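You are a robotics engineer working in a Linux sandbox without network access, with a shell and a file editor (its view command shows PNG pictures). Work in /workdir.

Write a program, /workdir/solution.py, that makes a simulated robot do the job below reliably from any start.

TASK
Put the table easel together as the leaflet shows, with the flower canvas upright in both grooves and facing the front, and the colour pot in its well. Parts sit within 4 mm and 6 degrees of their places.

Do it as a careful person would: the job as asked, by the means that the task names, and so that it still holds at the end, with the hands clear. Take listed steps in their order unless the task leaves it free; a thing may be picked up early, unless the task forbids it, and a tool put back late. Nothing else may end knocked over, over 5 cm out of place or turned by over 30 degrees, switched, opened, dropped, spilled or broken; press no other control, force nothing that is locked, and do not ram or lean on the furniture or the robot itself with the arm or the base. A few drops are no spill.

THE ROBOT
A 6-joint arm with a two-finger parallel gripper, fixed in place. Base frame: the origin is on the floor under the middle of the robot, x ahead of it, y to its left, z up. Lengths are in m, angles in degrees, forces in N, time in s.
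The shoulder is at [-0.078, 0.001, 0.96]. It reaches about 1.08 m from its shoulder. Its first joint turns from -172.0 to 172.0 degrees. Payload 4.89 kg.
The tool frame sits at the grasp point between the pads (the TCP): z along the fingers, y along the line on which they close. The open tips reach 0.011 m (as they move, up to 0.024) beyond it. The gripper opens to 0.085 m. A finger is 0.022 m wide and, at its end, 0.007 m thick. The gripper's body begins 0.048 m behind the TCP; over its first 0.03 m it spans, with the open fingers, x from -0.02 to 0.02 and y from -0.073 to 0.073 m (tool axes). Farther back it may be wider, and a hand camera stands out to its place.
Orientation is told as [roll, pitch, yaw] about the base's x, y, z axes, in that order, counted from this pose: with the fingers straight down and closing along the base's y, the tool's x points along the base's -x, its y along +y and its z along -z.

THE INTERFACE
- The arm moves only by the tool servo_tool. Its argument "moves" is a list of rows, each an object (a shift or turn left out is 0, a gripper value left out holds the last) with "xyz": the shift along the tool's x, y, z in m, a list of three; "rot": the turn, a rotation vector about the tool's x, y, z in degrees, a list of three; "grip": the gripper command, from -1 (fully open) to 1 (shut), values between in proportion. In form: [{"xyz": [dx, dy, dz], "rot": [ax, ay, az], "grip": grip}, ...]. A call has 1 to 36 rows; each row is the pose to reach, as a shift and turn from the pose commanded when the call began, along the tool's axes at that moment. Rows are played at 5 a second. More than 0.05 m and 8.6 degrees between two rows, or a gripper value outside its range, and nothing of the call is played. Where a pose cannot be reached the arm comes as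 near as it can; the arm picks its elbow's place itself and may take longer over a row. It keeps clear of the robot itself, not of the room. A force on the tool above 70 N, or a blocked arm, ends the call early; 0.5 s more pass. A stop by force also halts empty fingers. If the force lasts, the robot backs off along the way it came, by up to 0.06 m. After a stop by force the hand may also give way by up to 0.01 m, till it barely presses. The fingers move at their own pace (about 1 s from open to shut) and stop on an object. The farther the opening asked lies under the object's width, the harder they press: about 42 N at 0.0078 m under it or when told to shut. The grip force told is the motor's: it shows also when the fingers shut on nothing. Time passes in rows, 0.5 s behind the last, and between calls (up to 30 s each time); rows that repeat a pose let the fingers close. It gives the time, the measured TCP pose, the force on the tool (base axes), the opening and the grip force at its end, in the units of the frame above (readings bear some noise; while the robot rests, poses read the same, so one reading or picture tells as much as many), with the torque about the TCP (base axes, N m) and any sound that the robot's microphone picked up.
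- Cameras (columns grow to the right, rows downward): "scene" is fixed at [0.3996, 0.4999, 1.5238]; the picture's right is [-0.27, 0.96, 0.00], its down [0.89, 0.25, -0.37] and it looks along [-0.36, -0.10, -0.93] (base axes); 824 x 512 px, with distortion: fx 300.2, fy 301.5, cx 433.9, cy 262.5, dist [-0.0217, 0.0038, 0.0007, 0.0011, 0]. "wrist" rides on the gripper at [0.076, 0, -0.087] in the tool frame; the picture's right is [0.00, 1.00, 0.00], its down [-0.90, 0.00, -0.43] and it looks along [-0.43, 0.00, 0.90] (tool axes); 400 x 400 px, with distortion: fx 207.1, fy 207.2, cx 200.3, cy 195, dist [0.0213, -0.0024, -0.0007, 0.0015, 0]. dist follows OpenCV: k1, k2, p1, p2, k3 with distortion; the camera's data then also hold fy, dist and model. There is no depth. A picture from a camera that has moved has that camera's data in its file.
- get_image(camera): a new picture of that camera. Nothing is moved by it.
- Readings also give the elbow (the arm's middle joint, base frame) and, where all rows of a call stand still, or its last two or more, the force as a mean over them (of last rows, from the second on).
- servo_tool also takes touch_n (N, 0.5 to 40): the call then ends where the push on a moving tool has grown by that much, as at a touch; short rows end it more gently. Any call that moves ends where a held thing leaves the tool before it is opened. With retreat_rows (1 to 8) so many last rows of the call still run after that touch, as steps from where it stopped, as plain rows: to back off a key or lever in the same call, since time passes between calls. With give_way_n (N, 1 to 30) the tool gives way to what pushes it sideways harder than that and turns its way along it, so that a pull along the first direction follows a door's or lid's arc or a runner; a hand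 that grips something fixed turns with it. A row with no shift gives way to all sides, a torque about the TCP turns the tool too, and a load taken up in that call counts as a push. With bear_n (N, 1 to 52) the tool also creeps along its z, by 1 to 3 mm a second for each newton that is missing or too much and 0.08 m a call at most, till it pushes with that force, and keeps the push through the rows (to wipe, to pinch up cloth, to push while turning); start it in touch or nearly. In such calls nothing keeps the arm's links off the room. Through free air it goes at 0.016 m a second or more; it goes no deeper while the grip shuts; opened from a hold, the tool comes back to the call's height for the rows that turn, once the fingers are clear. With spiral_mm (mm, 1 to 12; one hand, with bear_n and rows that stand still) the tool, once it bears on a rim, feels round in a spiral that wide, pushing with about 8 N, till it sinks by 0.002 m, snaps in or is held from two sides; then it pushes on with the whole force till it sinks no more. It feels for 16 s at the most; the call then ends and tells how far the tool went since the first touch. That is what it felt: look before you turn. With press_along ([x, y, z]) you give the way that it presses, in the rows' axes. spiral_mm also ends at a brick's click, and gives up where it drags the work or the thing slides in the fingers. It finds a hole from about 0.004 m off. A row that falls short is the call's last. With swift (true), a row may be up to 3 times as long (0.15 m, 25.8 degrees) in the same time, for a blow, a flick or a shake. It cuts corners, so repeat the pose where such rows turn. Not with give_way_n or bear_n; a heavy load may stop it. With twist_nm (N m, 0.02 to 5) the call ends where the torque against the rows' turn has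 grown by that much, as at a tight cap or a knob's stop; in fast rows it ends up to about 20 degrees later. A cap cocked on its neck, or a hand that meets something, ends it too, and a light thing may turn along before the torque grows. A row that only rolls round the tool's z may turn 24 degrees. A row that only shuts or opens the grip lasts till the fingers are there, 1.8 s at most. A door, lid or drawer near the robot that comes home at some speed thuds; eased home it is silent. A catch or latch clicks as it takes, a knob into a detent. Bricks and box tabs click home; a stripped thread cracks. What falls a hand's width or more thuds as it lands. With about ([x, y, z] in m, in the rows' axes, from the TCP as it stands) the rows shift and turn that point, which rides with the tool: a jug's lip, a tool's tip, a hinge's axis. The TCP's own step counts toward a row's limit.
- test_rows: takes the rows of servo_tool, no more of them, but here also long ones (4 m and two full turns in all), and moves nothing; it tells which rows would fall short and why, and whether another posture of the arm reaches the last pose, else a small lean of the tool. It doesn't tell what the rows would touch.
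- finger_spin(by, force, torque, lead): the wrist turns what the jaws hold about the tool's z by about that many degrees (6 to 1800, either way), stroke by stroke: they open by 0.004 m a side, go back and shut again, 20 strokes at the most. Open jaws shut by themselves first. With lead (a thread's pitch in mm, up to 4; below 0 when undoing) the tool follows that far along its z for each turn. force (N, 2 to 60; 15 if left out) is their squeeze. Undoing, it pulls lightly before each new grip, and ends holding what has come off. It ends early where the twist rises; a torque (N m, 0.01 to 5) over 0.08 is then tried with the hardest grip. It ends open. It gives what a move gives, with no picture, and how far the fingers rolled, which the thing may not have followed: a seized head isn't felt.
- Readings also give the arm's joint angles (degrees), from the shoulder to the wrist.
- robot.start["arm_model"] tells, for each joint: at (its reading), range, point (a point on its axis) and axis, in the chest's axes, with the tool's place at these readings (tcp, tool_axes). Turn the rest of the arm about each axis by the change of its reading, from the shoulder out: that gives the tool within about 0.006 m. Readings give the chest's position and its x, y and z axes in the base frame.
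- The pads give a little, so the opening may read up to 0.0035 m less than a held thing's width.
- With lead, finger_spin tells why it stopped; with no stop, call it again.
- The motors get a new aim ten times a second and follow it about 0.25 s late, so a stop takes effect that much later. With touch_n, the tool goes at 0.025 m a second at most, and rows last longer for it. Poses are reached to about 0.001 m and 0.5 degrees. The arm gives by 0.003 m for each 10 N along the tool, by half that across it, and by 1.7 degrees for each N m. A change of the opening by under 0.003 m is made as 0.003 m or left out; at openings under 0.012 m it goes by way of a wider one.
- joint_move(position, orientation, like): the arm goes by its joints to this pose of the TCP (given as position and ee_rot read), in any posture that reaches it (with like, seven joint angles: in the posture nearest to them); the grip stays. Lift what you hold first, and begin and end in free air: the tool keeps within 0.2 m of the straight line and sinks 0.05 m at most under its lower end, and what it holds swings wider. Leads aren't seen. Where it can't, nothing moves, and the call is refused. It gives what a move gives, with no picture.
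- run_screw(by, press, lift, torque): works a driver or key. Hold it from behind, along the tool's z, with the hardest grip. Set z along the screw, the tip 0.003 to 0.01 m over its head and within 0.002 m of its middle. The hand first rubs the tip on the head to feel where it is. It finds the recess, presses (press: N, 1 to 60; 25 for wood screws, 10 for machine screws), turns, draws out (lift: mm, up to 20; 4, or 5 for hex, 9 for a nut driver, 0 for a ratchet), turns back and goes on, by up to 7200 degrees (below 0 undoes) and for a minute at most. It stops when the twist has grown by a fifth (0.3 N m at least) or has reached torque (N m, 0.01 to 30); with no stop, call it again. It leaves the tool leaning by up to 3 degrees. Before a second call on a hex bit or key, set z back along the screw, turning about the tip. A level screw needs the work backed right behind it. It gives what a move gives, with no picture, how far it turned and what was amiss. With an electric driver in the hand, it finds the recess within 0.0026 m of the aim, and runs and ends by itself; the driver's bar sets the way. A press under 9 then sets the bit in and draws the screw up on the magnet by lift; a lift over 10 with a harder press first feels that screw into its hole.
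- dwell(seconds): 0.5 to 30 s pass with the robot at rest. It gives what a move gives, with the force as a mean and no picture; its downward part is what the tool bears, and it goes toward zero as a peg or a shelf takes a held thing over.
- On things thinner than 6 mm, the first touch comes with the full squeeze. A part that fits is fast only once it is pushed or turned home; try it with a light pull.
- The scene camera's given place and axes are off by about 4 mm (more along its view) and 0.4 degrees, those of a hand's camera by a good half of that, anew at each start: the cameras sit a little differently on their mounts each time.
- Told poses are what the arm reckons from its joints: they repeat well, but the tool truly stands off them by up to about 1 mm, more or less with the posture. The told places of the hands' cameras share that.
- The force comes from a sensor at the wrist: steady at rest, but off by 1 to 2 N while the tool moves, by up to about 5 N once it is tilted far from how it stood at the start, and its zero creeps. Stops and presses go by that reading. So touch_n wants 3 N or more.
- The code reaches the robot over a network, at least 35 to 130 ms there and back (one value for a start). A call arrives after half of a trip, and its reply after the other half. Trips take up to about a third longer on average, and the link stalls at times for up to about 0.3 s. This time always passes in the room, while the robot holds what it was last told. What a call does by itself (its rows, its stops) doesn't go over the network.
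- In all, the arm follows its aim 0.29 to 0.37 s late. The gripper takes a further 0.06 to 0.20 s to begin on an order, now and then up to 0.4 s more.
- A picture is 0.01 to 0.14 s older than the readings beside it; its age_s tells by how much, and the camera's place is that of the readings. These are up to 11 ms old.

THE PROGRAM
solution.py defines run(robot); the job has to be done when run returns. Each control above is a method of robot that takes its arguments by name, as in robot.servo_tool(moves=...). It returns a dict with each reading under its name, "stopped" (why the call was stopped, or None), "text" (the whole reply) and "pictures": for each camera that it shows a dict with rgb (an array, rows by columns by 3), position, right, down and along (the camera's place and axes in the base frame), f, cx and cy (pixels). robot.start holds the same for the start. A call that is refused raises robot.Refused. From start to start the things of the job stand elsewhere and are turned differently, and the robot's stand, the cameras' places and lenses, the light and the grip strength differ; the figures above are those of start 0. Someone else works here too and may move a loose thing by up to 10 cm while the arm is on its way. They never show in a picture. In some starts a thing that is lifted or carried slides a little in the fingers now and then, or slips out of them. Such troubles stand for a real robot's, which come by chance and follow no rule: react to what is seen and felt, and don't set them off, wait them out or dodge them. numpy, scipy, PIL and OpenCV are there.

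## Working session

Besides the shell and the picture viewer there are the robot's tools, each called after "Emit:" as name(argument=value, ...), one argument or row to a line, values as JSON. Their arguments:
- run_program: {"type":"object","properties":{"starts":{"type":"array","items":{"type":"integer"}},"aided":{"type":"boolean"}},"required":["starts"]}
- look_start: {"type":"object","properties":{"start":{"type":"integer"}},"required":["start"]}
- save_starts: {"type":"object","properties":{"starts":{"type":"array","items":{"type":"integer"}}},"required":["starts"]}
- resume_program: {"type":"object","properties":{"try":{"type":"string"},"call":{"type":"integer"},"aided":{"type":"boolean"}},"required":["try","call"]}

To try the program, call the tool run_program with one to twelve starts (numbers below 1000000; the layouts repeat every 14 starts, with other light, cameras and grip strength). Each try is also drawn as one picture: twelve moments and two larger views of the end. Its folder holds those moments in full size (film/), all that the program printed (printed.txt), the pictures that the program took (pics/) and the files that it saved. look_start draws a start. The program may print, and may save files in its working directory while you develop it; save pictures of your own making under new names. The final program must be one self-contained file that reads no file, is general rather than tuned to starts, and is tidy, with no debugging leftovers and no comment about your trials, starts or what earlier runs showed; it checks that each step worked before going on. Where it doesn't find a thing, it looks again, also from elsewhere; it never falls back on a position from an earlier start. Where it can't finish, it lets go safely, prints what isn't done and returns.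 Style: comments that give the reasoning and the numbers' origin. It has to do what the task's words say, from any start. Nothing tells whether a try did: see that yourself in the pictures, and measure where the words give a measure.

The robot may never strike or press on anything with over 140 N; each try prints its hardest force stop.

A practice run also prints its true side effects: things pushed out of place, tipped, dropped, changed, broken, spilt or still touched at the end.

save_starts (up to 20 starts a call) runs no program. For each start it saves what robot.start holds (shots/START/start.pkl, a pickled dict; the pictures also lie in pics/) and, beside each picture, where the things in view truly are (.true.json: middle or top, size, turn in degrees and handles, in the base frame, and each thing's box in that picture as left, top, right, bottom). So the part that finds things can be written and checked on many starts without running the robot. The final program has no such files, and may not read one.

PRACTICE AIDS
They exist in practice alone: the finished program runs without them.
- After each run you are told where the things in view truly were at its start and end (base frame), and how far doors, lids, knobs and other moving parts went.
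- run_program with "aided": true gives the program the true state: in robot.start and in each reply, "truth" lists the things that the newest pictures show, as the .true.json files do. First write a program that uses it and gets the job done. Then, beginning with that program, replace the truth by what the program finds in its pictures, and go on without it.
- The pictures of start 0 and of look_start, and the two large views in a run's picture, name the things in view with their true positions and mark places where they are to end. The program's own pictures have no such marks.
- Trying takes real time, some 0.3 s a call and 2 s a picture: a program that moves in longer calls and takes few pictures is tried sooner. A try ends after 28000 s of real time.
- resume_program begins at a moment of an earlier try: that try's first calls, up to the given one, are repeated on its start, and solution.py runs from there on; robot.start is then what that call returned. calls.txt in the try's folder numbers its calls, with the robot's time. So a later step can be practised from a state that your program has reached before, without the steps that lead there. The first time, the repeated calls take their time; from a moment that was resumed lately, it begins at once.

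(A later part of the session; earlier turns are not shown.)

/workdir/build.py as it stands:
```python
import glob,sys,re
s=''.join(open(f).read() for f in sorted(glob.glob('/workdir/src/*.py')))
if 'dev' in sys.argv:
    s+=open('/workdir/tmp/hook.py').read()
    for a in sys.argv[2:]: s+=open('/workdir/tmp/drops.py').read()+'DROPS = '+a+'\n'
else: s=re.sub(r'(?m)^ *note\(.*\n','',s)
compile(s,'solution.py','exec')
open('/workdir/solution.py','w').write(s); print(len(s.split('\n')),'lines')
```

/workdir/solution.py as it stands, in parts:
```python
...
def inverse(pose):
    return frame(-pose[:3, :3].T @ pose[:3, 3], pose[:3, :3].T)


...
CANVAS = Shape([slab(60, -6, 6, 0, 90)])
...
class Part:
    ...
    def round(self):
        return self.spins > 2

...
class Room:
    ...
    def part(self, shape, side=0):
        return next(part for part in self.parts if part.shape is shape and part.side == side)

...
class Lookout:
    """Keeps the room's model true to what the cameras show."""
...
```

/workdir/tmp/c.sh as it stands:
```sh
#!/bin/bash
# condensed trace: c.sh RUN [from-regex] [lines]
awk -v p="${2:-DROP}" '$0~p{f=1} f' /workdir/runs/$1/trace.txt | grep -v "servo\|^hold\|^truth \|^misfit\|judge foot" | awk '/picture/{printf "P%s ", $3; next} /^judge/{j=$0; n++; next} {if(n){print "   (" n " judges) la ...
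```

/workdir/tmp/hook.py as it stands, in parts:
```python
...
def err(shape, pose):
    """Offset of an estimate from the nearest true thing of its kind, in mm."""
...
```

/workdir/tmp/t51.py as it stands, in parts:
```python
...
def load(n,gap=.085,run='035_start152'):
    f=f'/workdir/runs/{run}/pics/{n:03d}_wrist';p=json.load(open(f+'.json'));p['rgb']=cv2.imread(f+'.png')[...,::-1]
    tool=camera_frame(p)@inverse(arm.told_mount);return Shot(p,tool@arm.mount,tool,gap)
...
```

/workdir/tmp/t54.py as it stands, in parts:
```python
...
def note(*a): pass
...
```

View /workdir/runs/043_start178/film.png

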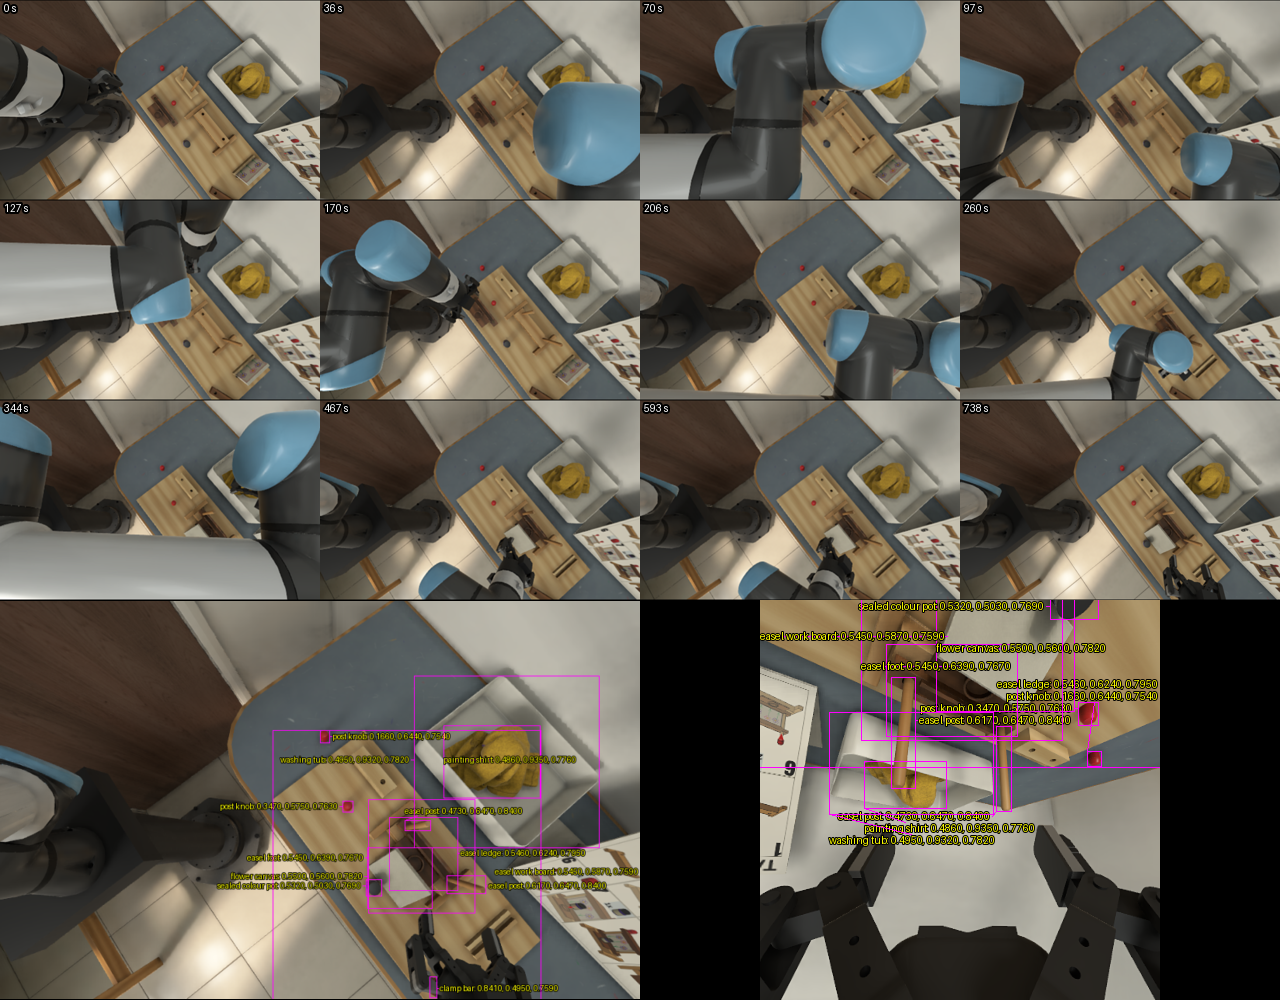

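```bash
cd /workdir && ls runs/043_start178 runs/043_start178/pics | head -60; ls runs/043_start178/pics | wc -l; sed -n 100,175p runs/043_start178/calls.txt | tr '\n' ';'
```

```text
runs/043_start178:
calls.txt
film
film.png
pics
printed.txt
solution.py

runs/043_start178/pics:
000_scene.json
000_scene.png
000_wrist.json
000_wrist.png
001_scene.json
001_scene.png
002_wrist.json
002_wrist.png
004_wrist.json
004_wrist.png
007_wrist.json
007_wrist.png
009_wrist.json
009_wrist.png
012_wrist.json
012_wrist.png
014_wrist.json
014_wrist.png
017_wrist.json
017_wrist.png
019_wrist.json
019_wrist.png
023_wrist.json
023_wrist.png
026_wrist.json
026_wrist.png
029_wrist.json
029_wrist.png
031_wrist.json
031_wrist.png
035_wrist.json
035_wrist.png
039_wrist.json
039_wrist.png
041_wrist.json
041_wrist.png
044_wrist.json
044_wrist.png
046_wrist.json
046_wrist.png
057_wrist.json
057_wrist.png
060_wrist.json
060_wrist.png
062_wrist.json
062_wrist.png
065_wrist.json
065_wrist.png
069_wrist.json
069_wrist.png
072_wrist.json
214
100 235.3 s servo_tool;101 235.4 s get_image;102 237.3 s servo_tool;103 237.4 s get_image;104 243.3 s servo_tool;105 245.8 s servo_tool;106 245.9 s get_image;107 247.2 s servo_tool;108 250.7 s servo_tool;109 250.8 s get_image;110 252.3 s servo_tool;111 252.4 s get_image;112 254.5 s servo_tool;113 254.6 s get_image;114 260.0 s servo_tool;115 260.1 s get_image;116 264.3 s servo_tool;117 265.6 s servo_tool;118 268.6 s servo_tool;119 270.2 s servo_tool;120 272.2 s servo_tool;121 272.2 s get_image;122 276.1 s servo_tool;123 276.2 s get_image;124 284.5 s servo_tool;125 284.6 s get_image;126 286.3 s servo_tool;127 294.4 s servo_tool;128 296.9 s servo_tool;129 297.0 s get_image;130 298.3 s servo_tool;131 301.8 s servo_tool;132 301.9 s get_image;133 303.4 s servo_tool;134 303.5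 s get_image;135 305.7 s servo_tool;136 305.7 s get_image;137 313.9 s servo_tool;138 314.8 s servo_tool;139 315.7 s servo_tool;140 319.4 s servo_tool;141 321.5 s servo_tool;142 321.6 s get_image;143 324.0 s servo_tool;144 324.1 s get_image;145 326.2 s servo_tool;146 326.3 s get_image;147 344.4 s servo_tool;148 344.5 s get_image;149 348.7 s servo_tool;150 348.7 s get_image;151 352.7 s servo_tool;152 352.8 s get_image;153 355.5 s servo_tool;154 355.6 s get_image;155 378.3 s servo_tool;156 378.4 s get_image;157 382.6 s servo_tool;158 382.7 s get_image;159 386.7 s servo_tool;160 386.7 s get_image;161 391.0 s servo_tool;162 391.0 s get_image;163 417.0 s servo_tool;164 417.1 s get_image;165 421.5 s servo_tool;166 421.6 s get_image;167 430.4 s servo_tool;168 431.3 s servo_tool;169 431.3 s get_image;170 435.6 s servo_tool;171 435.6 s get_image;172 439.6 s servo_tool;173 439.7 s get_image;174 443.9 s servo_tool;175 444.0 s get_image;
```

```bash
cd /workdir && python3 build.py dev
```

```text
2158 lines
```

Emit:
run_program(
  starts=[181,183,186],
)

```text
start 181: the program ran to its end; ended at 560 s after 255 calls; force stops 0; side effects: none; picture: runs/044_start181/film.png
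truly, at the start (base frame, m): easel post middle [0.482, 0.617, 0.834], turned -45.0 degrees; post knob middle [0.313, 0.708, 0.754], turned -163.0 degrees; easel post middle [0.433, 0.666, 0.834], turned -45.0 degrees; post knob middle [0.578, 0.646, 0.754], turned -173.0 degrees; easel ledge middle [0.36, 0.464, 0.759], turned 124.0 degrees; flower canvas middle [0.769, 0.295, 0.794], turned -135.0 degrees; clamp bar middle [0.864, 0.27, 0.759], turned 53.0 degrees; sealed colour pot middle [0.489, 0.355, 0.769], turned -45.0 degrees; easel work board middle [0.553, 0.419, 0.759], turned -45.0 degrees; easel foot middle [0.59, 0.456, 0.767], turned -45.0 degrees
truly, at the end (base frame, m): easel post middle [0.646, 0.41, 0.84], turned -60.0 degrees; post knob middle [0.647, 0.41, 0.925], turned 137.0 degrees; easel post middle [0.544, 0.512, 0.84], turned -60.0 degrees; post knob middle [0.544, 0.512, 0.925], turned -173.0 degrees; easel ledge middle [0.578, 0.444, 0.795], turned -45.0 degrees; flower canvas middle [0.596, 0.461, 0.844], turned -45.0 degrees; clamp bar middle [0.596, 0.462, 0.893], turned -44.0 degrees; sealed colour pot middle [0.567, 0.432, 0.81], turned -33.0 degrees; easel foot middle [0.59, 0.456, 0.767], turned -45.0 degrees; easel work board middle [0.553, 0.419, 0.759], turned -45.0 degrees; painting shirt middle [0.757, 0.707, 0.776], its own corners (two of the hem, then the upper outer ends) [[0.704, 0.647, 0.745], [0.75, 0.704, 0.745], [0.862, 0.672, 0.745], [0.664, 0.722, 0.745]], the middle of its top edge [0.833, 0.75, 0.749], 21% lying open; washing tub middle [0.762, 0.698, 0.782], turned -45.0 degrees
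truly, parts that move: white kit box right side turns from 90 (shut) to 0 (open) degrees: 0 at the start, 0 to 0 on the way, 0 at the end; white kit box right front ear turns from 90 (shut) to 0 (open) degrees: -0 at the start, -0 to -0 on the way, -0 at the end; white kit box right back ear turns from 90 (shut) to 0 (open) degrees: 0 at the start, 0 to 0 on the way, 0 at the end; white kit box right lid wing turns from 90 (shut) to 0 (open) degrees: 0 at the start, 0 to 0 on the way, 0 at the end; white kit box back wall turns from 90 (shut) to 0 (open) degrees: -0 at the start, -0 to -0 on the way, -0 at the end
Trouble: the colour pot is no longer where it was.
The easel is together.

start 183: the program ran to its end; ended at 534 s after 247 calls; force stops 0; side effects: none; picture: runs/044_start183/film.png
truly, at the start (base frame, m): easel post middle [0.305, 0.527, 0.834], turned 0.0 degrees; post knob middle [0.122, 0.365, 0.754], turned 95.0 degrees; easel post middle [0.235, 0.527, 0.834], turned 0.0 degrees; post knob middle [0.313, 0.616, 0.754], turned 66.0 degrees; easel ledge middle [0.254, 0.349, 0.759], turned 108.0 degrees; flower canvas middle [0.735, 0.502, 0.794], turned -90.0 degrees; clamp bar middle [0.761, 0.353, 0.759], turned -5.0 degrees; sealed colour pot middle [0.495, 0.347, 0.769], turned 0.0 degrees; easel foot middle [0.495, 0.489, 0.767], turned 0.0 degrees; easel work board middle [0.495, 0.437, 0.759], turned 0.0 degrees
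truly, at the end (base frame, m): easel post middle [0.423, 0.497, 0.84], turned -15.0 degrees; post knob middle [0.567, 0.497, 0.925], turned 95.0 degrees; easel post middle [0.567, 0.497, 0.84], turned -30.0 degrees; post knob middle [0.423, 0.497, 0.925], turned 67.0 degrees; easel ledge middle [0.494, 0.472, 0.795], turned 0.0 degrees; flower canvas middle [0.495, 0.496, 0.844], turned 0.0 degrees; clamp bar middle [0.495, 0.496, 0.893], turned 0.0 degrees; sealed colour pot middle [0.494, 0.455, 0.81], turned 60.0 degrees; easel foot middle [0.495, 0.489, 0.767], turned 0.0 degrees; easel work board middle [0.495, 0.437, 0.759], turned 0.0 degrees; painting shirt middle [0.436, 0.785, 0.776], its own corners (two of the hem, then the upper outer ends) [[0.44, 0.706, 0.745], [0.432, 0.778, 0.745], [0.534, 0.834, 0.745], [0.359, 0.73, 0.745]], the middle of its top edge [0.459, 0.869, 0.749], 21% lying open; washing tub middle [0.445, 0.782, 0.782], turned 0.0 degrees
The easel is together.

start 186: the program ran to its end; ended at 555 s after 254 calls; force stops 0; side effects: none; picture: runs/044_start186/film.png
truly, at the start (base frame, m): easel post middle [0.355, 0.627, 0.834], turned 0.0 degrees; post knob middle [0.159, 0.649, 0.754], turned 74.0 degrees; easel post middle [0.285, 0.627, 0.834], turned 0.0 degrees; post knob middle [0.327, 0.521, 0.763], turned 151.0 degrees; easel ledge middle [0.345, 0.443, 0.759], turned 0.0 degrees; flower canvas middle [0.785, 0.602, 0.794], turned -90.0 degrees; clamp bar middle [0.798, 0.447, 0.759], turned -33.0 degrees; sealed colour pot middle [0.545, 0.447, 0.769], turned 0.0 degrees
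truly, at the end (base frame, m): easel post middle [0.617, 0.597, 0.84], turned -9.0 degrees; post knob middle [0.473, 0.597, 0.925], turned 74.0 degrees; easel post middle [0.473, 0.597, 0.84], turned -15.0 degrees; post knob middle [0.616, 0.597, 0.925], turned 150.0 degrees; easel ledge middle [0.545, 0.573, 0.795], turned 0.0 degrees; flower canvas middle [0.544, 0.597, 0.844], turned 0.0 degrees; clamp bar middle [0.546, 0.597, 0.893], turned 0.0 degrees; sealed colour pot middle [0.545, 0.558, 0.81], turned 60.0 degrees; easel foot middle [0.545, 0.589, 0.767], turned 0.0 degrees; easel work board middle [0.545, 0.537, 0.759], turned 0.0 degrees; painting shirt middle [0.486, 0.885, 0.776], its own corners (two of the hem, then the upper outer ends) [[0.49, 0.806, 0.745], [0.482, 0.878, 0.745], [0.584, 0.934, 0.745], [0.409, 0.83, 0.745]], the middle of its top edge [0.509, 0.969, 0.749], 21% lying open; washing tub middle [0.495, 0.882, 0.782], turned 0.0 degrees
truly, parts that move: white kit box right front ear turns from 90 (shut) to 0 (open) degrees: -0 at the start, -0 to -0 on the way, -0 at the end; white kit box right side turns from 90 (shut) to 0 (open) degrees: 0 at the start, 0 to 0 on the way, 0 at the end; white kit box right back ear turns from 90 (shut) to 0 (open) degrees: 0 at the start, 0 to 0 on the way, 0 at the end; white kit box right lid wing turns from 90 (shut) to 0 (open) degrees: 0 at the start, 0 to 0 on the way, 0 at the end; white kit box inner wall turns from 90 (shut) to 0 (open) degrees: -0 at the start, -0 to -0 on the way, -0 at the end
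The easel is together.
```

```bash
cd /workdir && python3 - <<'EOF'
import cv2,glob,numpy as np,os
fs=[f for f in sorted(glob.glob('runs/043_start186/pics/*_wrist.png')) if 128<=int(os.path.basename(f)[:3])<=175][:15]
T=[]
for f in fs:
    im=cv2.resize(cv2.imread(f),(300,300));cv2.putText(im,os.path.basename(f)[:3],(3,16),0,.6,(0,255,255),2);T.append(im)
while len(T)%5:T.append(T[0]*0)
cv2.imwrite('tmp/a.png',np.vstack([np.hstack(T[i:i+5]) for i in range(0,len(T),5)]))
EOF
```

```text
(no output)
```

View /workdir/tmp/a.png

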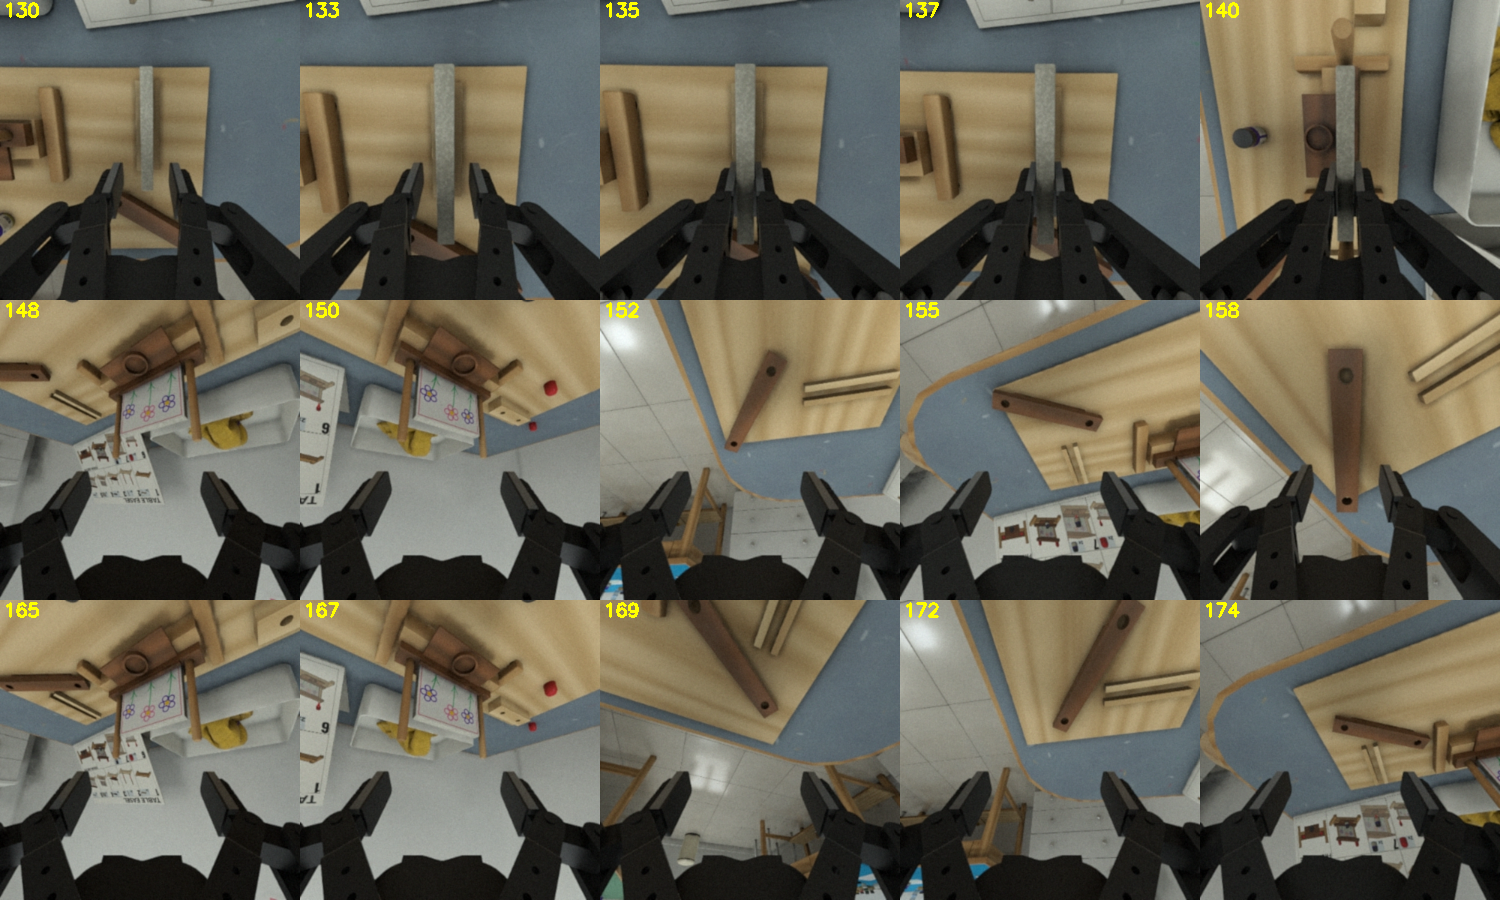

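```bash
cd /workdir && cat > tmp/stop.py <<'EOF'


def _face_stop(self, shots, plain=Lookout.face_canvas):
    canvas = self.room.part(CANVAS)
    if canvas.upset:
        note("FALLEN", err(CANVAS, canvas.pose), (inverse(self.room.board) @ canvas.pose).round(4).tolist())
        raise SystemExit
    plain(self, shots)
Lookout.face_canvas = _face_stop
_run3 = run
def run(robot):
    with contextlib.suppress(SystemExit): _run3(robot)
EOF
python3 build.py dev '{"canvas":1}' && cat tmp/stop.py >> solution.py
```

```text
2194 lines
```

Emit:
run_program(
  starts=[308,309,310,311,312,313,314,315,316,321],
  aided=true,
)

```text
start 308: the program ran to its end; ended at 742 s after 253 calls; force stops 0; side effects: none; picture: runs/045_start308/film.png
truly, at the start (base frame, m): easel post middle [0.355, 0.677, 0.834], turned 0.0 degrees; post knob middle [0.231, 0.562, 0.763], turned 74.0 degrees; easel post middle [0.285, 0.677, 0.834], turned 0.0 degrees; post knob middle [0.338, 0.644, 0.763], turned -180.0 degrees; easel ledge middle [0.345, 0.493, 0.759], turned 0.0 degrees; flower canvas middle [0.785, 0.652, 0.794], turned -90.0 degrees; clamp bar middle [0.797, 0.495, 0.759], turned 163.0 degrees; sealed colour pot middle [0.545, 0.497, 0.769], turned 0.0 degrees
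truly, at the end (base frame, m): easel post middle [0.617, 0.647, 0.84], turned -15.0 degrees; post knob middle [0.231, 0.562, 0.763], turned 74.0 degrees; easel post middle [0.473, 0.647, 0.84], turned 0.0 degrees; post knob middle [0.338, 0.644, 0.763], turned -180.0 degrees; easel ledge middle [0.545, 0.622, 0.795], turned 0.0 degrees; flower canvas middle [0.665, 0.534, 0.773], turned -34.0 degrees; clamp bar middle [0.797, 0.495, 0.759], turned 163.0 degrees; sealed colour pot middle [0.545, 0.497, 0.769], turned 0.0 degrees; easel foot middle [0.545, 0.639, 0.767], turned 0.0 degrees; painting shirt middle [0.486, 0.935, 0.776], its own corners (two of the hem, then the upper outer ends) [[0.49, 0.856, 0.745], [0.482, 0.928, 0.745], [0.584, 0.984, 0.745], [0.409, 0.88, 0.745]], the middle of its top edge [0.509, 1.019, 0.749], 21% lying open; washing tub middle [0.495, 0.932, 0.782], turned 0.0 degrees; easel work board middle [0.545, 0.587, 0.759], turned 0.0 degrees; easel leaflet middle [0.892, 0.935, 0.873], turned 3.0 degrees
Trouble: dropped.

start 309: the program ran to its end; ended at 396 s after 156 calls; force stops 0; side effects: none; picture: runs/045_start309/film.png
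truly, at the start (base frame, m): easel post middle [0.305, 0.527, 0.834], turned 0.0 degrees; post knob middle [0.122, 0.365, 0.754], turned 95.0 degrees; easel post middle [0.235, 0.527, 0.834], turned 0.0 degrees; post knob middle [0.313, 0.616, 0.754], turned 66.0 degrees; easel ledge middle [0.254, 0.349, 0.759], turned 108.0 degrees; flower canvas middle [0.735, 0.502, 0.794], turned -90.0 degrees; clamp bar middle [0.761, 0.353, 0.759], turned -5.0 degrees; sealed colour pot middle [0.495, 0.347, 0.769], turned 0.0 degrees
truly, at the end (base frame, m): easel post middle [0.567, 0.497, 0.84], turned -15.0 degrees; post knob middle [0.122, 0.365, 0.754], turned 95.0 degrees; easel post middle [0.423, 0.497, 0.84], turned -15.0 degrees; post knob middle [0.313, 0.616, 0.754], turned 66.0 degrees; easel ledge middle [0.495, 0.472, 0.795], turned 0.0 degrees; flower canvas middle [0.665, 0.501, 0.794], turned -63.0 degrees; clamp bar middle [0.761, 0.353, 0.759], turned -5.0 degrees; sealed colour pot middle [0.495, 0.347, 0.769], turned 0.0 degrees; easel foot middle [0.495, 0.489, 0.767], turned 0.0 degrees; easel work board middle [0.495, 0.437, 0.759], turned 0.0 degrees; easel leaflet middle [0.841, 0.801, 0.873], turned 0.0 degrees; painting shirt middle [0.436, 0.785, 0.776], its own corners (two of the hem, then the upper outer ends) [[0.44, 0.706, 0.745], [0.432, 0.778, 0.745], [0.534, 0.834, 0.745], [0.359, 0.73, 0.745]], the middle of its top edge [0.459, 0.869, 0.749], 21% lying open; washing tub middle [0.445, 0.782, 0.782], turned 0.0 degrees
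Trouble: dropped.

start 310: the program ran to its end; ended at 1127 s after 364 calls; force stops 0; side effects: none; picture: runs/045_start310/film.png
truly, at the start (base frame, m): easel post middle [0.255, 0.677, 0.834], turned 0.0 degrees; post knob middle [0.152, 0.73, 0.763], turned 147.0 degrees; easel post middle [0.185, 0.677, 0.834], turned 0.0 degrees; post knob middle [0.289, 0.76, 0.752], turned 174.0 degrees; easel ledge middle [0.245, 0.493, 0.759], turned 0.0 degrees; flower canvas middle [0.685, 0.652, 0.794], turned -90.0 degrees; clamp bar middle [0.785, 0.644, 0.757], turned 116.0 degrees; sealed colour pot middle [0.425, 0.482, 0.769], turned -77.0 degrees
truly, at the end (base frame, m): easel post middle [0.373, 0.647, 0.84], turned 0.0 degrees; post knob middle [0.152, 0.73, 0.763], turned 147.0 degrees; easel post middle [0.517, 0.647, 0.84], turned -30.0 degrees; post knob middle [0.289, 0.76, 0.752], turned 174.0 degrees; easel ledge middle [0.445, 0.623, 0.795], turned 0.0 degrees; flower canvas middle [0.725, 0.653, 0.773], turned -88.0 degrees; clamp bar middle [0.783, 0.643, 0.759], turned 113.0 degrees; sealed colour pot middle [0.425, 0.482, 0.769], turned -77.0 degrees; easel foot middle [0.445, 0.64, 0.767], turned 0.0 degrees; easel leaflet middle [0.804, 0.949, 0.873], turned -5.0 degrees; easel work board middle [0.445, 0.587, 0.759], turned 0.0 degrees
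Trouble: dropped.
Trouble: the canvas is not to be found.

start 311: the program ran to its end; ended at 364 s after 146 calls; force stops 0; side effects: none; picture: runs/045_start311/film.png
truly, at the start (base frame, m): easel post middle [0.255, 0.727, 0.834], turned 0.0 degrees; post knob middle [0.133, 0.759, 0.763], turned -151.0 degrees; easel post middle [0.185, 0.727, 0.834], turned 0.0 degrees; post knob middle [0.254, 0.652, 0.763], turned 119.0 degrees; easel ledge middle [0.183, 0.545, 0.759], turned 171.0 degrees; flower canvas middle [0.685, 0.702, 0.794], turned -90.0 degrees; clamp bar middle [0.757, 0.584, 0.759], turned -113.0 degrees; sealed colour pot middle [0.465, 0.548, 0.769], turned 171.0 degrees; easel work board middle [0.445, 0.637, 0.759], turned 0.0 degrees; easel foot middle [0.445, 0.689, 0.767], turned 0.0 degrees
truly, at the end (base frame, m): easel post middle [0.373, 0.697, 0.84], turned -15.0 degrees; post knob middle [0.133, 0.759, 0.763], turned -151.0 degrees; easel post middle [0.517, 0.697, 0.84], turned -30.0 degrees; post knob middle [0.254, 0.652, 0.763], turned 119.0 degrees; easel ledge middle [0.445, 0.673, 0.795], turned 0.0 degrees; flower canvas middle [0.587, 0.67, 0.773], turned -82.0 degrees; clamp bar middle [0.757, 0.584, 0.759], turned -113.0 degrees; sealed colour pot middle [0.465, 0.548, 0.769], turned 171.0 degrees; easel foot middle [0.445, 0.689, 0.767], turned 0.0 degrees; easel work board middle [0.445, 0.637, 0.759], turned 0.0 degrees; easel leaflet middle [0.799, 0.946, 0.873], turned -8.0 degrees; washing tub middle [0.395, 0.982, 0.782], turned 0.0 degrees; painting shirt middle [0.386, 0.985, 0.776], its own corners (two of the hem, then the upper outer ends) [[0.39, 0.906, 0.745],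 [0.382, 0.978, 0.745], [0.484, 1.034, 0.745], [0.309, 0.93, 0.745]], the middle of its top edge [0.409, 1.069, 0.749], 21% lying open
truly, parts that move: white kit box right front ear turns from 90 (shut) to 0 (open) degrees: -0 at the start, -0 to -0 on the way, -0 at the end; white kit box right back ear turns from 90 (shut) to 0 (open) degrees: 0 at the start, 0 to 0 on the way, 0 at the end; white kit box right lid wing turns from 90 (shut) to 0 (open) degrees: 0 at the start, 0 to 0 on the way, 0 at the end; white kit box right side turns from 90 (shut) to 0 (open) degrees: 0 at the start, 0 to 0 on the way, 0 at the end
Trouble: dropped.

start 312: the program ran to its end; ended at 357 s after 146 calls; force stops 0; side effects: none; picture: runs/045_start312/film.png
truly, at the start (base frame, m): easel post middle [0.355, 0.627, 0.834], turned 0.0 degrees; post knob middle [0.159, 0.649, 0.754], turned 74.0 degrees; easel post middle [0.285, 0.627, 0.834], turned 0.0 degrees; post knob middle [0.327, 0.521, 0.763], turned 151.0 degrees; easel ledge middle [0.345, 0.443, 0.759], turned 0.0 degrees; flower canvas middle [0.785, 0.602, 0.794], turned -90.0 degrees; clamp bar middle [0.798, 0.447, 0.759], turned -33.0 degrees; sealed colour pot middle [0.545, 0.447, 0.769], turned 0.0 degrees
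truly, at the end (base frame, m): easel post middle [0.617, 0.596, 0.84], turned -12.0 degrees; post knob middle [0.159, 0.649, 0.754], turned 74.0 degrees; easel post middle [0.473, 0.597, 0.84], turned -15.0 degrees; post knob middle [0.327, 0.521, 0.763], turned 151.0 degrees; easel ledge middle [0.546, 0.572, 0.795], turned 0.0 degrees; flower canvas middle [0.739, 0.557, 0.771], turned -70.0 degrees; clamp bar middle [0.797, 0.443, 0.759], turned -30.0 degrees; sealed colour pot middle [0.545, 0.447, 0.769], turned 0.0 degrees; easel foot middle [0.545, 0.589, 0.767], turned 0.0 degrees; easel work board middle [0.545, 0.537, 0.759], turned 0.0 degrees; easel leaflet middle [0.901, 0.855, 0.873], turned 6.0 degrees
truly, parts that move: white kit box right front ear turns from 90 (shut) to 0 (open) degrees: -0 at the start, -0 to -0 on the way, -0 at the end; white kit box right back ear turns from 90 (shut) to 0 (open) degrees: 0 at the start, 0 to 0 on the way, 0 at the end; white kit box right lid wing turns from 90 (shut) to 0 (open) degrees: 0 at the start, 0 to 0 on the way, 0 at the end
Trouble: dropped.

start 313: the program ran to its end; ended at 695 s after 232 calls; force stops 0; side effects: none; picture: runs/045_start313/film.png
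truly, at the start (base frame, m): easel post middle [0.255, 0.577, 0.834], turned 0.0 degrees; post knob middle [0.068, 0.627, 0.754], turned 132.0 degrees; easel post middle [0.185, 0.577, 0.834], turned 0.0 degrees; post knob middle [0.295, 0.499, 0.763], turned 2.0 degrees; easel ledge middle [0.216, 0.39, 0.759], turned -153.0 degrees; flower canvas middle [0.685, 0.552, 0.794], turned -90.0 degrees; clamp bar middle [0.746, 0.393, 0.759], turned -45.0 degrees; sealed colour pot middle [0.445, 0.397, 0.769], turned 0.0 degrees; easel work board middle [0.445, 0.487, 0.759], turned 0.0 degrees; easel foot middle [0.445, 0.539, 0.767], turned 0.0 degrees
truly, at the end (base frame, m): easel post middle [0.517, 0.547, 0.84], turned -11.0 degrees; post knob middle [0.068, 0.627, 0.754], turned 132.0 degrees; easel post middle [0.373, 0.547, 0.84], turned -11.0 degrees; post knob middle [0.295, 0.499, 0.763], turned 3.0 degrees; easel ledge middle [0.444, 0.523, 0.795], turned 0.0 degrees; flower canvas middle [0.4, 0.42, 0.781], turned 6.0 degrees; clamp bar middle [0.746, 0.393, 0.759], turned -45.0 degrees; sealed colour pot middle [0.445, 0.397, 0.769], turned 0.0 degrees; easel work board middle [0.445, 0.487, 0.759], turned 0.0 degrees; easel foot middle [0.445, 0.54, 0.767], turned 0.0 degrees; painting shirt middle [0.386, 0.835, 0.776], its own corners (two of the hem, then the upper outer ends) [[0.39, 0.756, 0.745], [0.382, 0.828, 0.745], [0.484, 0.884, 0.745], [0.309, 0.78, 0.745]], the middle of its top edge [0.409, 0.919, 0.749], 21% lying open; washing tub middle [0.395, 0.832, 0.782], turned 0.0 degrees
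Trouble: dropped.

start 314: the program ran to its end; ended at 401 s after 156 calls; force stops 0; side effects: none; picture: runs/045_start314/film.png
truly, at the start (base frame, m): easel post middle [0.305, 0.577, 0.834], turned 0.0 degrees; post knob middle [0.145, 0.469, 0.752], turned 100.0 degrees; easel post middle [0.235, 0.577, 0.834], turned 0.0 degrees; post knob middle [0.3, 0.467, 0.763], turned -169.0 degrees; easel ledge middle [0.263, 0.372, 0.759], turned 173.0 degrees; flower canvas middle [0.735, 0.552, 0.794], turned -90.0 degrees; clamp bar middle [0.695, 0.397, 0.759], turned 0.0 degrees; sealed colour pot middle [0.495, 0.397, 0.769], turned 0.0 degrees; easel foot middle [0.495, 0.539, 0.767], turned 0.0 degrees; easel work board middle [0.495, 0.487, 0.759], turned 0.0 degrees
truly, at the end (base frame, m): easel post middle [0.567, 0.547, 0.84], turned -12.0 degrees; post knob middle [0.145, 0.469, 0.752], turned 100.0 degrees; easel post middle [0.423, 0.547, 0.84], turned -15.0 degrees; post knob middle [0.3, 0.467, 0.763], turned -169.0 degrees; easel ledge middle [0.495, 0.523, 0.795], turned 0.0 degrees; flower canvas middle [0.572, 0.672, 0.778], turned 1.0 degrees; clamp bar middle [0.695, 0.397, 0.759], turned 0.0 degrees; sealed colour pot middle [0.495, 0.397, 0.769], turned 0.0 degrees; easel foot middle [0.495, 0.539, 0.767], turned 0.0 degrees; painting shirt middle [0.436, 0.838, 0.776], its own corners (two of the hem, then the upper outer ends) [[0.441, 0.759, 0.745], [0.432, 0.831, 0.745], [0.533, 0.889, 0.745], [0.36, 0.782, 0.745]], the middle of its top edge [0.457, 0.923, 0.749], 20% lying open; washing tub middle [0.445, 0.835, 0.782], turned 1.0 degrees; easel work board middle [0.495, 0.487, 0.759], turned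 0.0 degrees; easel leaflet middle [0.853, 0.768, 0.873], turned -3.0 degrees
truly, parts that move: white kit box right back ear turns from 90 (shut) to 0 (open) degrees: 0 at the start, 0 to 0 on the way, 0 at the end; white kit box right lid wing turns from 90 (shut) to 0 (open) degrees: 0 at the start, 0 to 0 on the way, 0 at the end; white kit box right side turns from 90 (shut) to 0 (open) degrees: 0 at the start, 0 to 0 on the way, 0 at the end
Trouble: dropped.

start 315: the program ran to its end; ended at 1252 s after 394 calls; force stops 0; side effects: none; picture: runs/045_start315/film.png
truly, at the start (base frame, m): easel post middle [0.305, 0.577, 0.834], turned 0.0 degrees; post knob middle [0.171, 0.406, 0.763], turned -36.0 degrees; easel post middle [0.235, 0.577, 0.834], turned 0.0 degrees; post knob middle [0.294, 0.54, 0.763], turned -15.0 degrees; easel ledge middle [0.295, 0.393, 0.759], turned 0.0 degrees; flower canvas middle [0.735, 0.552, 0.794], turned -90.0 degrees; clamp bar middle [0.749, 0.395, 0.759], turned 35.0 degrees; sealed colour pot middle [0.499, 0.379, 0.769], turned 16.0 degrees
truly, at the end (base frame, m): easel post middle [0.568, 0.548, 0.84], turned -12.0 degrees; post knob middle [0.171, 0.406, 0.763], turned -36.0 degrees; easel post middle [0.423, 0.547, 0.84], turned -15.0 degrees; post knob middle [0.294, 0.54, 0.763], turned -15.0 degrees; easel ledge middle [0.495, 0.523, 0.795], turned 0.0 degrees; flower canvas middle [0.403, 0.352, 0.755], turned -94.0 degrees; clamp bar middle [0.749, 0.395, 0.759], turned 35.0 degrees; sealed colour pot middle [0.499, 0.379, 0.769], turned 16.0 degrees; easel work board middle [0.495, 0.487, 0.759], turned 0.0 degrees; easel foot middle [0.495, 0.539, 0.767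], turned 0.0 degrees
Trouble: dropped.
Trouble: the canvas is not to be found.
Trouble: the canvas is not to be found.
Trouble: the canvas is not to be found.

start 316: the program ran to its end; ended at 359 s after 146 calls; force stops 0; side effects: none; picture: runs/045_start316/film.png
truly, at the start (base frame, m): easel post middle [0.355, 0.577, 0.834], turned 0.0 degrees; post knob middle [0.182, 0.561, 0.754], turned 11.0 degrees; easel post middle [0.285, 0.577, 0.834], turned 0.0 degrees; post knob middle [0.468, 0.664, 0.752], turned -178.0 degrees; easel ledge middle [0.373, 0.368, 0.759], turned -159.0 degrees; flower canvas middle [0.785, 0.552, 0.794], turned -90.0 degrees; clamp bar middle [0.848, 0.417, 0.759], turned 28.0 degrees; sealed colour pot middle [0.527, 0.404, 0.769], turned 36.0 degrees; easel work board middle [0.545, 0.487, 0.759], turned 0.0 degrees; easel foot middle [0.545, 0.539, 0.767], turned 0.0 degrees
truly, at the end (base frame, m): easel post middle [0.617, 0.547, 0.84], turned -15.0 degrees; post knob middle [0.182, 0.561, 0.754], turned 11.0 degrees; easel post middle [0.473, 0.547, 0.84], turned -15.0 degrees; post knob middle [0.468, 0.664, 0.752], turned -178.0 degrees; easel ledge middle [0.545, 0.522, 0.795], turned 0.0 degrees; flower canvas middle [0.716, 0.574, 0.755], turned -90.0 degrees; clamp bar middle [0.848, 0.417, 0.759], turned 28.0 degrees; sealed colour pot middle [0.527, 0.404, 0.769], turned 36.0 degrees; easel foot middle [0.545, 0.539, 0.767], turned 0.0 degrees; easel work board middle [0.545, 0.487, 0.759], turned 0.0 degrees; easel leaflet middle [0.892, 0.795, 0.873], turned 1.0 degrees; washing tub middle [0.495, 0.832, 0.782], turned 0.0 degrees; painting shirt middle [0.486, 0.835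, 0.776], its own corners (two of the hem, then the upper outer ends) [[0.49, 0.756, 0.745], [0.482, 0.828, 0.745], [0.584, 0.884, 0.745], [0.409, 0.78, 0.745]], the middle of its top edge [0.509, 0.919, 0.749], 21% lying open
Trouble: dropped.

start 321: the program ran to its end; ended at 384 s after 155 calls; force stops 0; side effects: none; picture: runs/045_start321/film.png
truly, at the start (base frame, m): easel post middle [0.482, 0.617, 0.834], turned -45.0 degrees; post knob middle [0.313, 0.708, 0.754], turned -163.0 degrees; easel post middle [0.433, 0.666, 0.834], turned -45.0 degrees; post knob middle [0.578, 0.646, 0.754], turned -173.0 degrees; easel ledge middle [0.36, 0.464, 0.759], turned 124.0 degrees; flower canvas middle [0.769, 0.295, 0.794], turned -135.0 degrees; clamp bar middle [0.864, 0.27, 0.759], turned 53.0 degrees; sealed colour pot middle [0.489, 0.355, 0.769], turned -45.0 degrees
truly, at the end (base frame, m): easel post middle [0.544, 0.514, 0.84], turned -56.0 degrees; post knob middle [0.313, 0.708, 0.754], turned -163.0 degrees; easel post middle [0.646, 0.41, 0.84], turned -56.0 degrees; post knob middle [0.578, 0.646, 0.754], turned -173.0 degrees; easel ledge middle [0.579, 0.444, 0.795], turned -45.0 degrees; flower canvas middle [0.483, 0.442, 0.778], turned 120.0 degrees; clamp bar middle [0.864, 0.27, 0.759], turned 53.0 degrees; sealed colour pot middle [0.489, 0.355, 0.769], turned -45.0 degrees; easel foot middle [0.59, 0.456, 0.767], turned -45.0 degrees; easel work board middle [0.553, 0.419, 0.759], turned -45.0 degrees; painting shirt middle [0.757, 0.707, 0.776], its own corners (two of the hem, then the upper outer ends) [[0.704, 0.647, 0.745], [0.75, 0.704, 0.745], [0.862, 0.672, 0.745], [0.664, 0.722, 0.745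]], the middle of its top edge [0.833, 0.75, 0.749], 21% lying open; washing tub middle [0.762, 0.698, 0.782], turned -45.0 degrees
truly, parts that move: white kit box right side turns from 90 (shut) to 0 (open) degrees: 0 at the start, 0 to 0 on the way, 0 at the end; white kit box right front ear turns from 90 (shut) to 0 (open) degrees: -0 at the start, -0 to -0 on the way, -0 at the end; white kit box right back ear turns from 90 (shut) to 0 (open) degrees: 0 at the start, 0 to 0 on the way, 0 at the end; white kit box right lid wing turns from 90 (shut) to 0 (open) degrees: 0 at the start, 0 to 0 on the way, 0 at the end
Trouble: dropped.
```

```bash
cd /workdir && for r in runs/045_*; do echo "$(basename $r) $(grep -h '^DROP\|^LANDED\|^FALLEN' $r/trace.txt | sed -E 's/\[\[.*//' | tr '\n' ' ' | cut -c1-300)"; done; python3 - <<'EOF'
import cv2,glob,numpy as np,os,pickle
T=[]
for r in sorted(glob.glob('runs/045_*')):
    f=sorted(glob.glob(r+'/pics/*_wrist.png'))
    L=open(r+'/trace.txt').read().split('\n')
    k=[i for i,l in enumerate(L) if l.startswith('DROP')][0]
    calls=[int(l.split()[0][1:]) for l in L[k:] if 'picture' in l][1:]
    c=calls[-1] if any(l.startswith('FALLEN') for l in L) else calls[1]
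    im=cv2.resize(cv2.imread(r+'/pics/%03d_wrist.png'%c)[:300],(320,240));cv2.putText(im,r[-3:],(3,16),0,.6,(0,255,255),2);T.append(im)
cv2.imwrite('tmp/a.png',np.vstack([np.hstack(T[i:i+5]) for i in range(0,len(T),5)]))
EOF
```

```text
045_start308 DROP canvas row 4 of 21 at [  99.4 -148.6  255.7] LANDED flower canvas [ 119.8 -112.3   24.7] tilt 70 yaw -34.0 FALLEN at [580.1 807.5 870.7] tilt 61.1 yaw -176.6 ERR [-84.9 273.5  97.7] true tilt 70 yaw -34.0  
045_start309 DROP canvas row 11 of 28 at [128.8   2.8 254.8] LANDED flower canvas [170.5   4.2  45.6] tilt 0 yaw -63.0 FALLEN at [665.  500.8 793.4] tilt 0.3 yaw 117.5 ERR [ 0.  -0.2 -0.6] true tilt 0 yaw -63.0  
045_start310 DROP canvas row 5 of 30 at [239.7   5.2 255.8] LANDED flower canvas [281.1   3.9  24.3] tilt 86 yaw -88.0 FALLEN at [724.2 654.1 772.8] tilt 86.9 yaw -87.9 ERR [-0.8  1.1 -0.2] true tilt 86 yaw -88.0  
045_start311 DROP canvas row 9 of 30 at [158.5 -19.4 253.5] LANDED flower canvas [141.6 -27.6  23.4] tilt 65 yaw -82.0 FALLEN at [586.9 670.  773.7] tilt 114.8 yaw -81.6 ERR [-0.1 -0.   0.7] true tilt 65 yaw -82.0  
045_start312 DROP canvas row 4 of 30 at [209.3 -19.9 255.3] LANDED flower canvas [193.7 -40.3  21.9] tilt 97 yaw -70.0 FALLEN at [738.7 556.9 771.5] tilt 83.4 yaw -70.3 ERR [-0.3 -0.1  0.5] true tilt 97 yaw -70.0  
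045_start313 DROP canvas row 21 of 28 at [ -0.3   0.6 201.5] LANDED flower canvas [ -45.3 -127.4   32.9] tilt 95 yaw 6.0 FALLEN at [400.5 420.4 780.6] tilt 84.7 yaw 5.6 ERR [ 0.5  0.4 -0.4] true tilt 95 yaw 6.0  
045_start314 DROP canvas row 19 of 28 at [ -0.1   1.8 255. ] LANDED flower canvas [ 79.3 123.7  30.5] tilt 43 yaw 1.0 FALLEN at [571.3 672.9 776. ] tilt 137.8 yaw 0.5 ERR [-0.7  0.9 -2. ] true tilt 43 yaw 1.0  
045_start315 DROP canvas row 17 of 28 at [ 16.7   0.8 255. ] LANDED flower canvas [ -92.5 -195.1    7.1] tilt 90 yaw -94.0 FALLEN at [404.1 352.1 755.1] tilt 90.0 yaw 86.0 ERR [1.1 0.1 0.1] true tilt 90 yaw -94.0  
045_start316 DROP canvas row 4 of 30 at [224.9  -5.9 254.6] LANDED flower canvas [170.6  27.6   5.3] tilt 90 yaw -90.0 FALLEN at [716.  573.8 755.4] tilt 90.0 yaw 90.0 ERR [-0.  -0.2  0.4] true tilt 90 yaw -90.0  
045_start321 DROP canvas row 17 of 28 at [ 17.9   1.4 255.2] LANDED flower canvas [-66.3 -92.   29.5] tilt 122 yaw 120.0 FALLEN at [483.7 441.6 777.9] tilt 58.3 yaw -60.1 ERR [ 0.7 -0.4 -0.1] true tilt 122 yaw 120.0  [ WARN:0@0.011] global loadsave.cpp:275 findDecoder imread_('runs/045_start308/pics/253_wrist.png'): can't open/read file: check file path/integrity
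Traceback (most recent call last):
  File "<stdin>", line 9, in <module>
TypeError: 'NoneType' object is not subscriptable
```

```bash
cd /workdir && python3 - <<'EOF'
import cv2,glob,numpy as np,os,pickle
T=[]
for r in sorted(glob.glob('runs/045_*')):
    L=open(r+'/trace.txt').read().split('\n')
    k=[i for i,l in enumerate(L) if l.startswith('DROP')][0]
    log=pickle.load(open(r+'/log.pkl','rb'))
    calls=[int(l.split()[0][1:]) for l in L[k:] if 'picture' in l][1:]
    c=calls[-1] if '308' not in r else calls[0]
    im=cv2.resize(np.ascontiguousarray(log[c][2]['pictures']['wrist']['rgb'][:300,:,::-1]),(320,240));cv2.putText(im,r[-3:],(3,16),0,.6,(0,255,255),2);T.append(im)
cv2.imwrite('tmp/a.png',np.vstack([np.hstack(T[i:i+5]) for i in range(0,len(T),5)]))
EOF
for n in 308 315; do bash tmp/c.sh 045_start$n "DROP" 9 | cut -c1-260; done
```

```text
DROP canvas row 4 of 21 at [  99.4 -148.6  255.7]
   #136 dwell t=307.7 n=1 {'seconds': 2} p=[0.6446, 0.4964, 1.0437] r=[0.2, 0.1, -29.9] F=[-0.2, -0.1, -0.4] gap=0.0  
P52 LANDED flower canvas [ 119.8 -112.3   24.7] tilt 70 yaw -34.0
!! Trouble: dropped.
P53 P54 P55 P56 P57 P58 P59 P60 P61 P62 P63 P64 P65 P66 P67 P68 P69 P70 P71 P72 P73 P74 P75 P76 P77    (377 judges) last: judge ledge [87.8 81. ] [92.2 91.8] at [545.1 622.1 794.8] tilt 0.3 yaw -0.2 E
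===== mount canvas 0
P78 P79 P80 P81 P82 P83 P84 P85 P86 P87 P88 P89 P90 P91 P92 P93 P94 P95 P96 P97 P98 P99 P100 P101 P102 P103 P104 P105 P106 P107 P108    (473 judges) last: judge colour pot [87.7 86.4] [99.8 75.9] at [
FALLEN at [580.1 807.5 870.7] tilt 61.1 yaw -176.6 ERR [-84.9 273.5  97.7] true tilt 70 yaw -34.0 [[-0.4835, -0.0028, 0.8754, -0.0046], [-0.0293, -0.9994, -0.0194, 0.2215], [0.8749, -0.035, 0.4831, 0.
cpu 247.601352391
DROP canvas row 17 of 28 at [ 16.7   0.8 255. ]
   #116 dwell t=272.9 n=1 {'seconds': 2} p=[0.5115, 0.5466, 1.0434] r=[0.5, -0.1, -6.9] F=[0.3, -0.2, -0.1] gap=0.0  
P45 LANDED flower canvas [ -92.5 -195.1    7.1] tilt 90 yaw -94.0
!! Trouble: dropped.
P46 P47 P48 P49 P50 P51 P52 P53 P54 P55 P56 P57 P58 P59 P60 P61 P62 P63 P64 P65 P66 P67 P68 P69 P70 P71 P72 P73 P74 P75 P76    (456 judges) last: judge canvas [22.7 41.4] [100.   96.7] at [477.2 345.3
!! Trouble: the canvas is not to be found.
P77 P78    (3 judges) last: judge ledge [91.5 90.1] [99.6 99.6] at [495.6 523.5 795. ] tilt 0.4 yaw 0.3 ERR [0.6 0.5 0. ] true tilt 0 yaw 0.0
===== mount canvas 0
P79 P80 P81 P82 P83 P84 P85 P86 P87 P88 P89 P90 P91 P92 P93 P94 P95 P96 P97 P98 P99 P100 P101 P102 P103 P104 P105 P106 P107 P108 P109    (458 judges) last: judge canvas [28.4 42.2] [100.   95.9] at [4
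```

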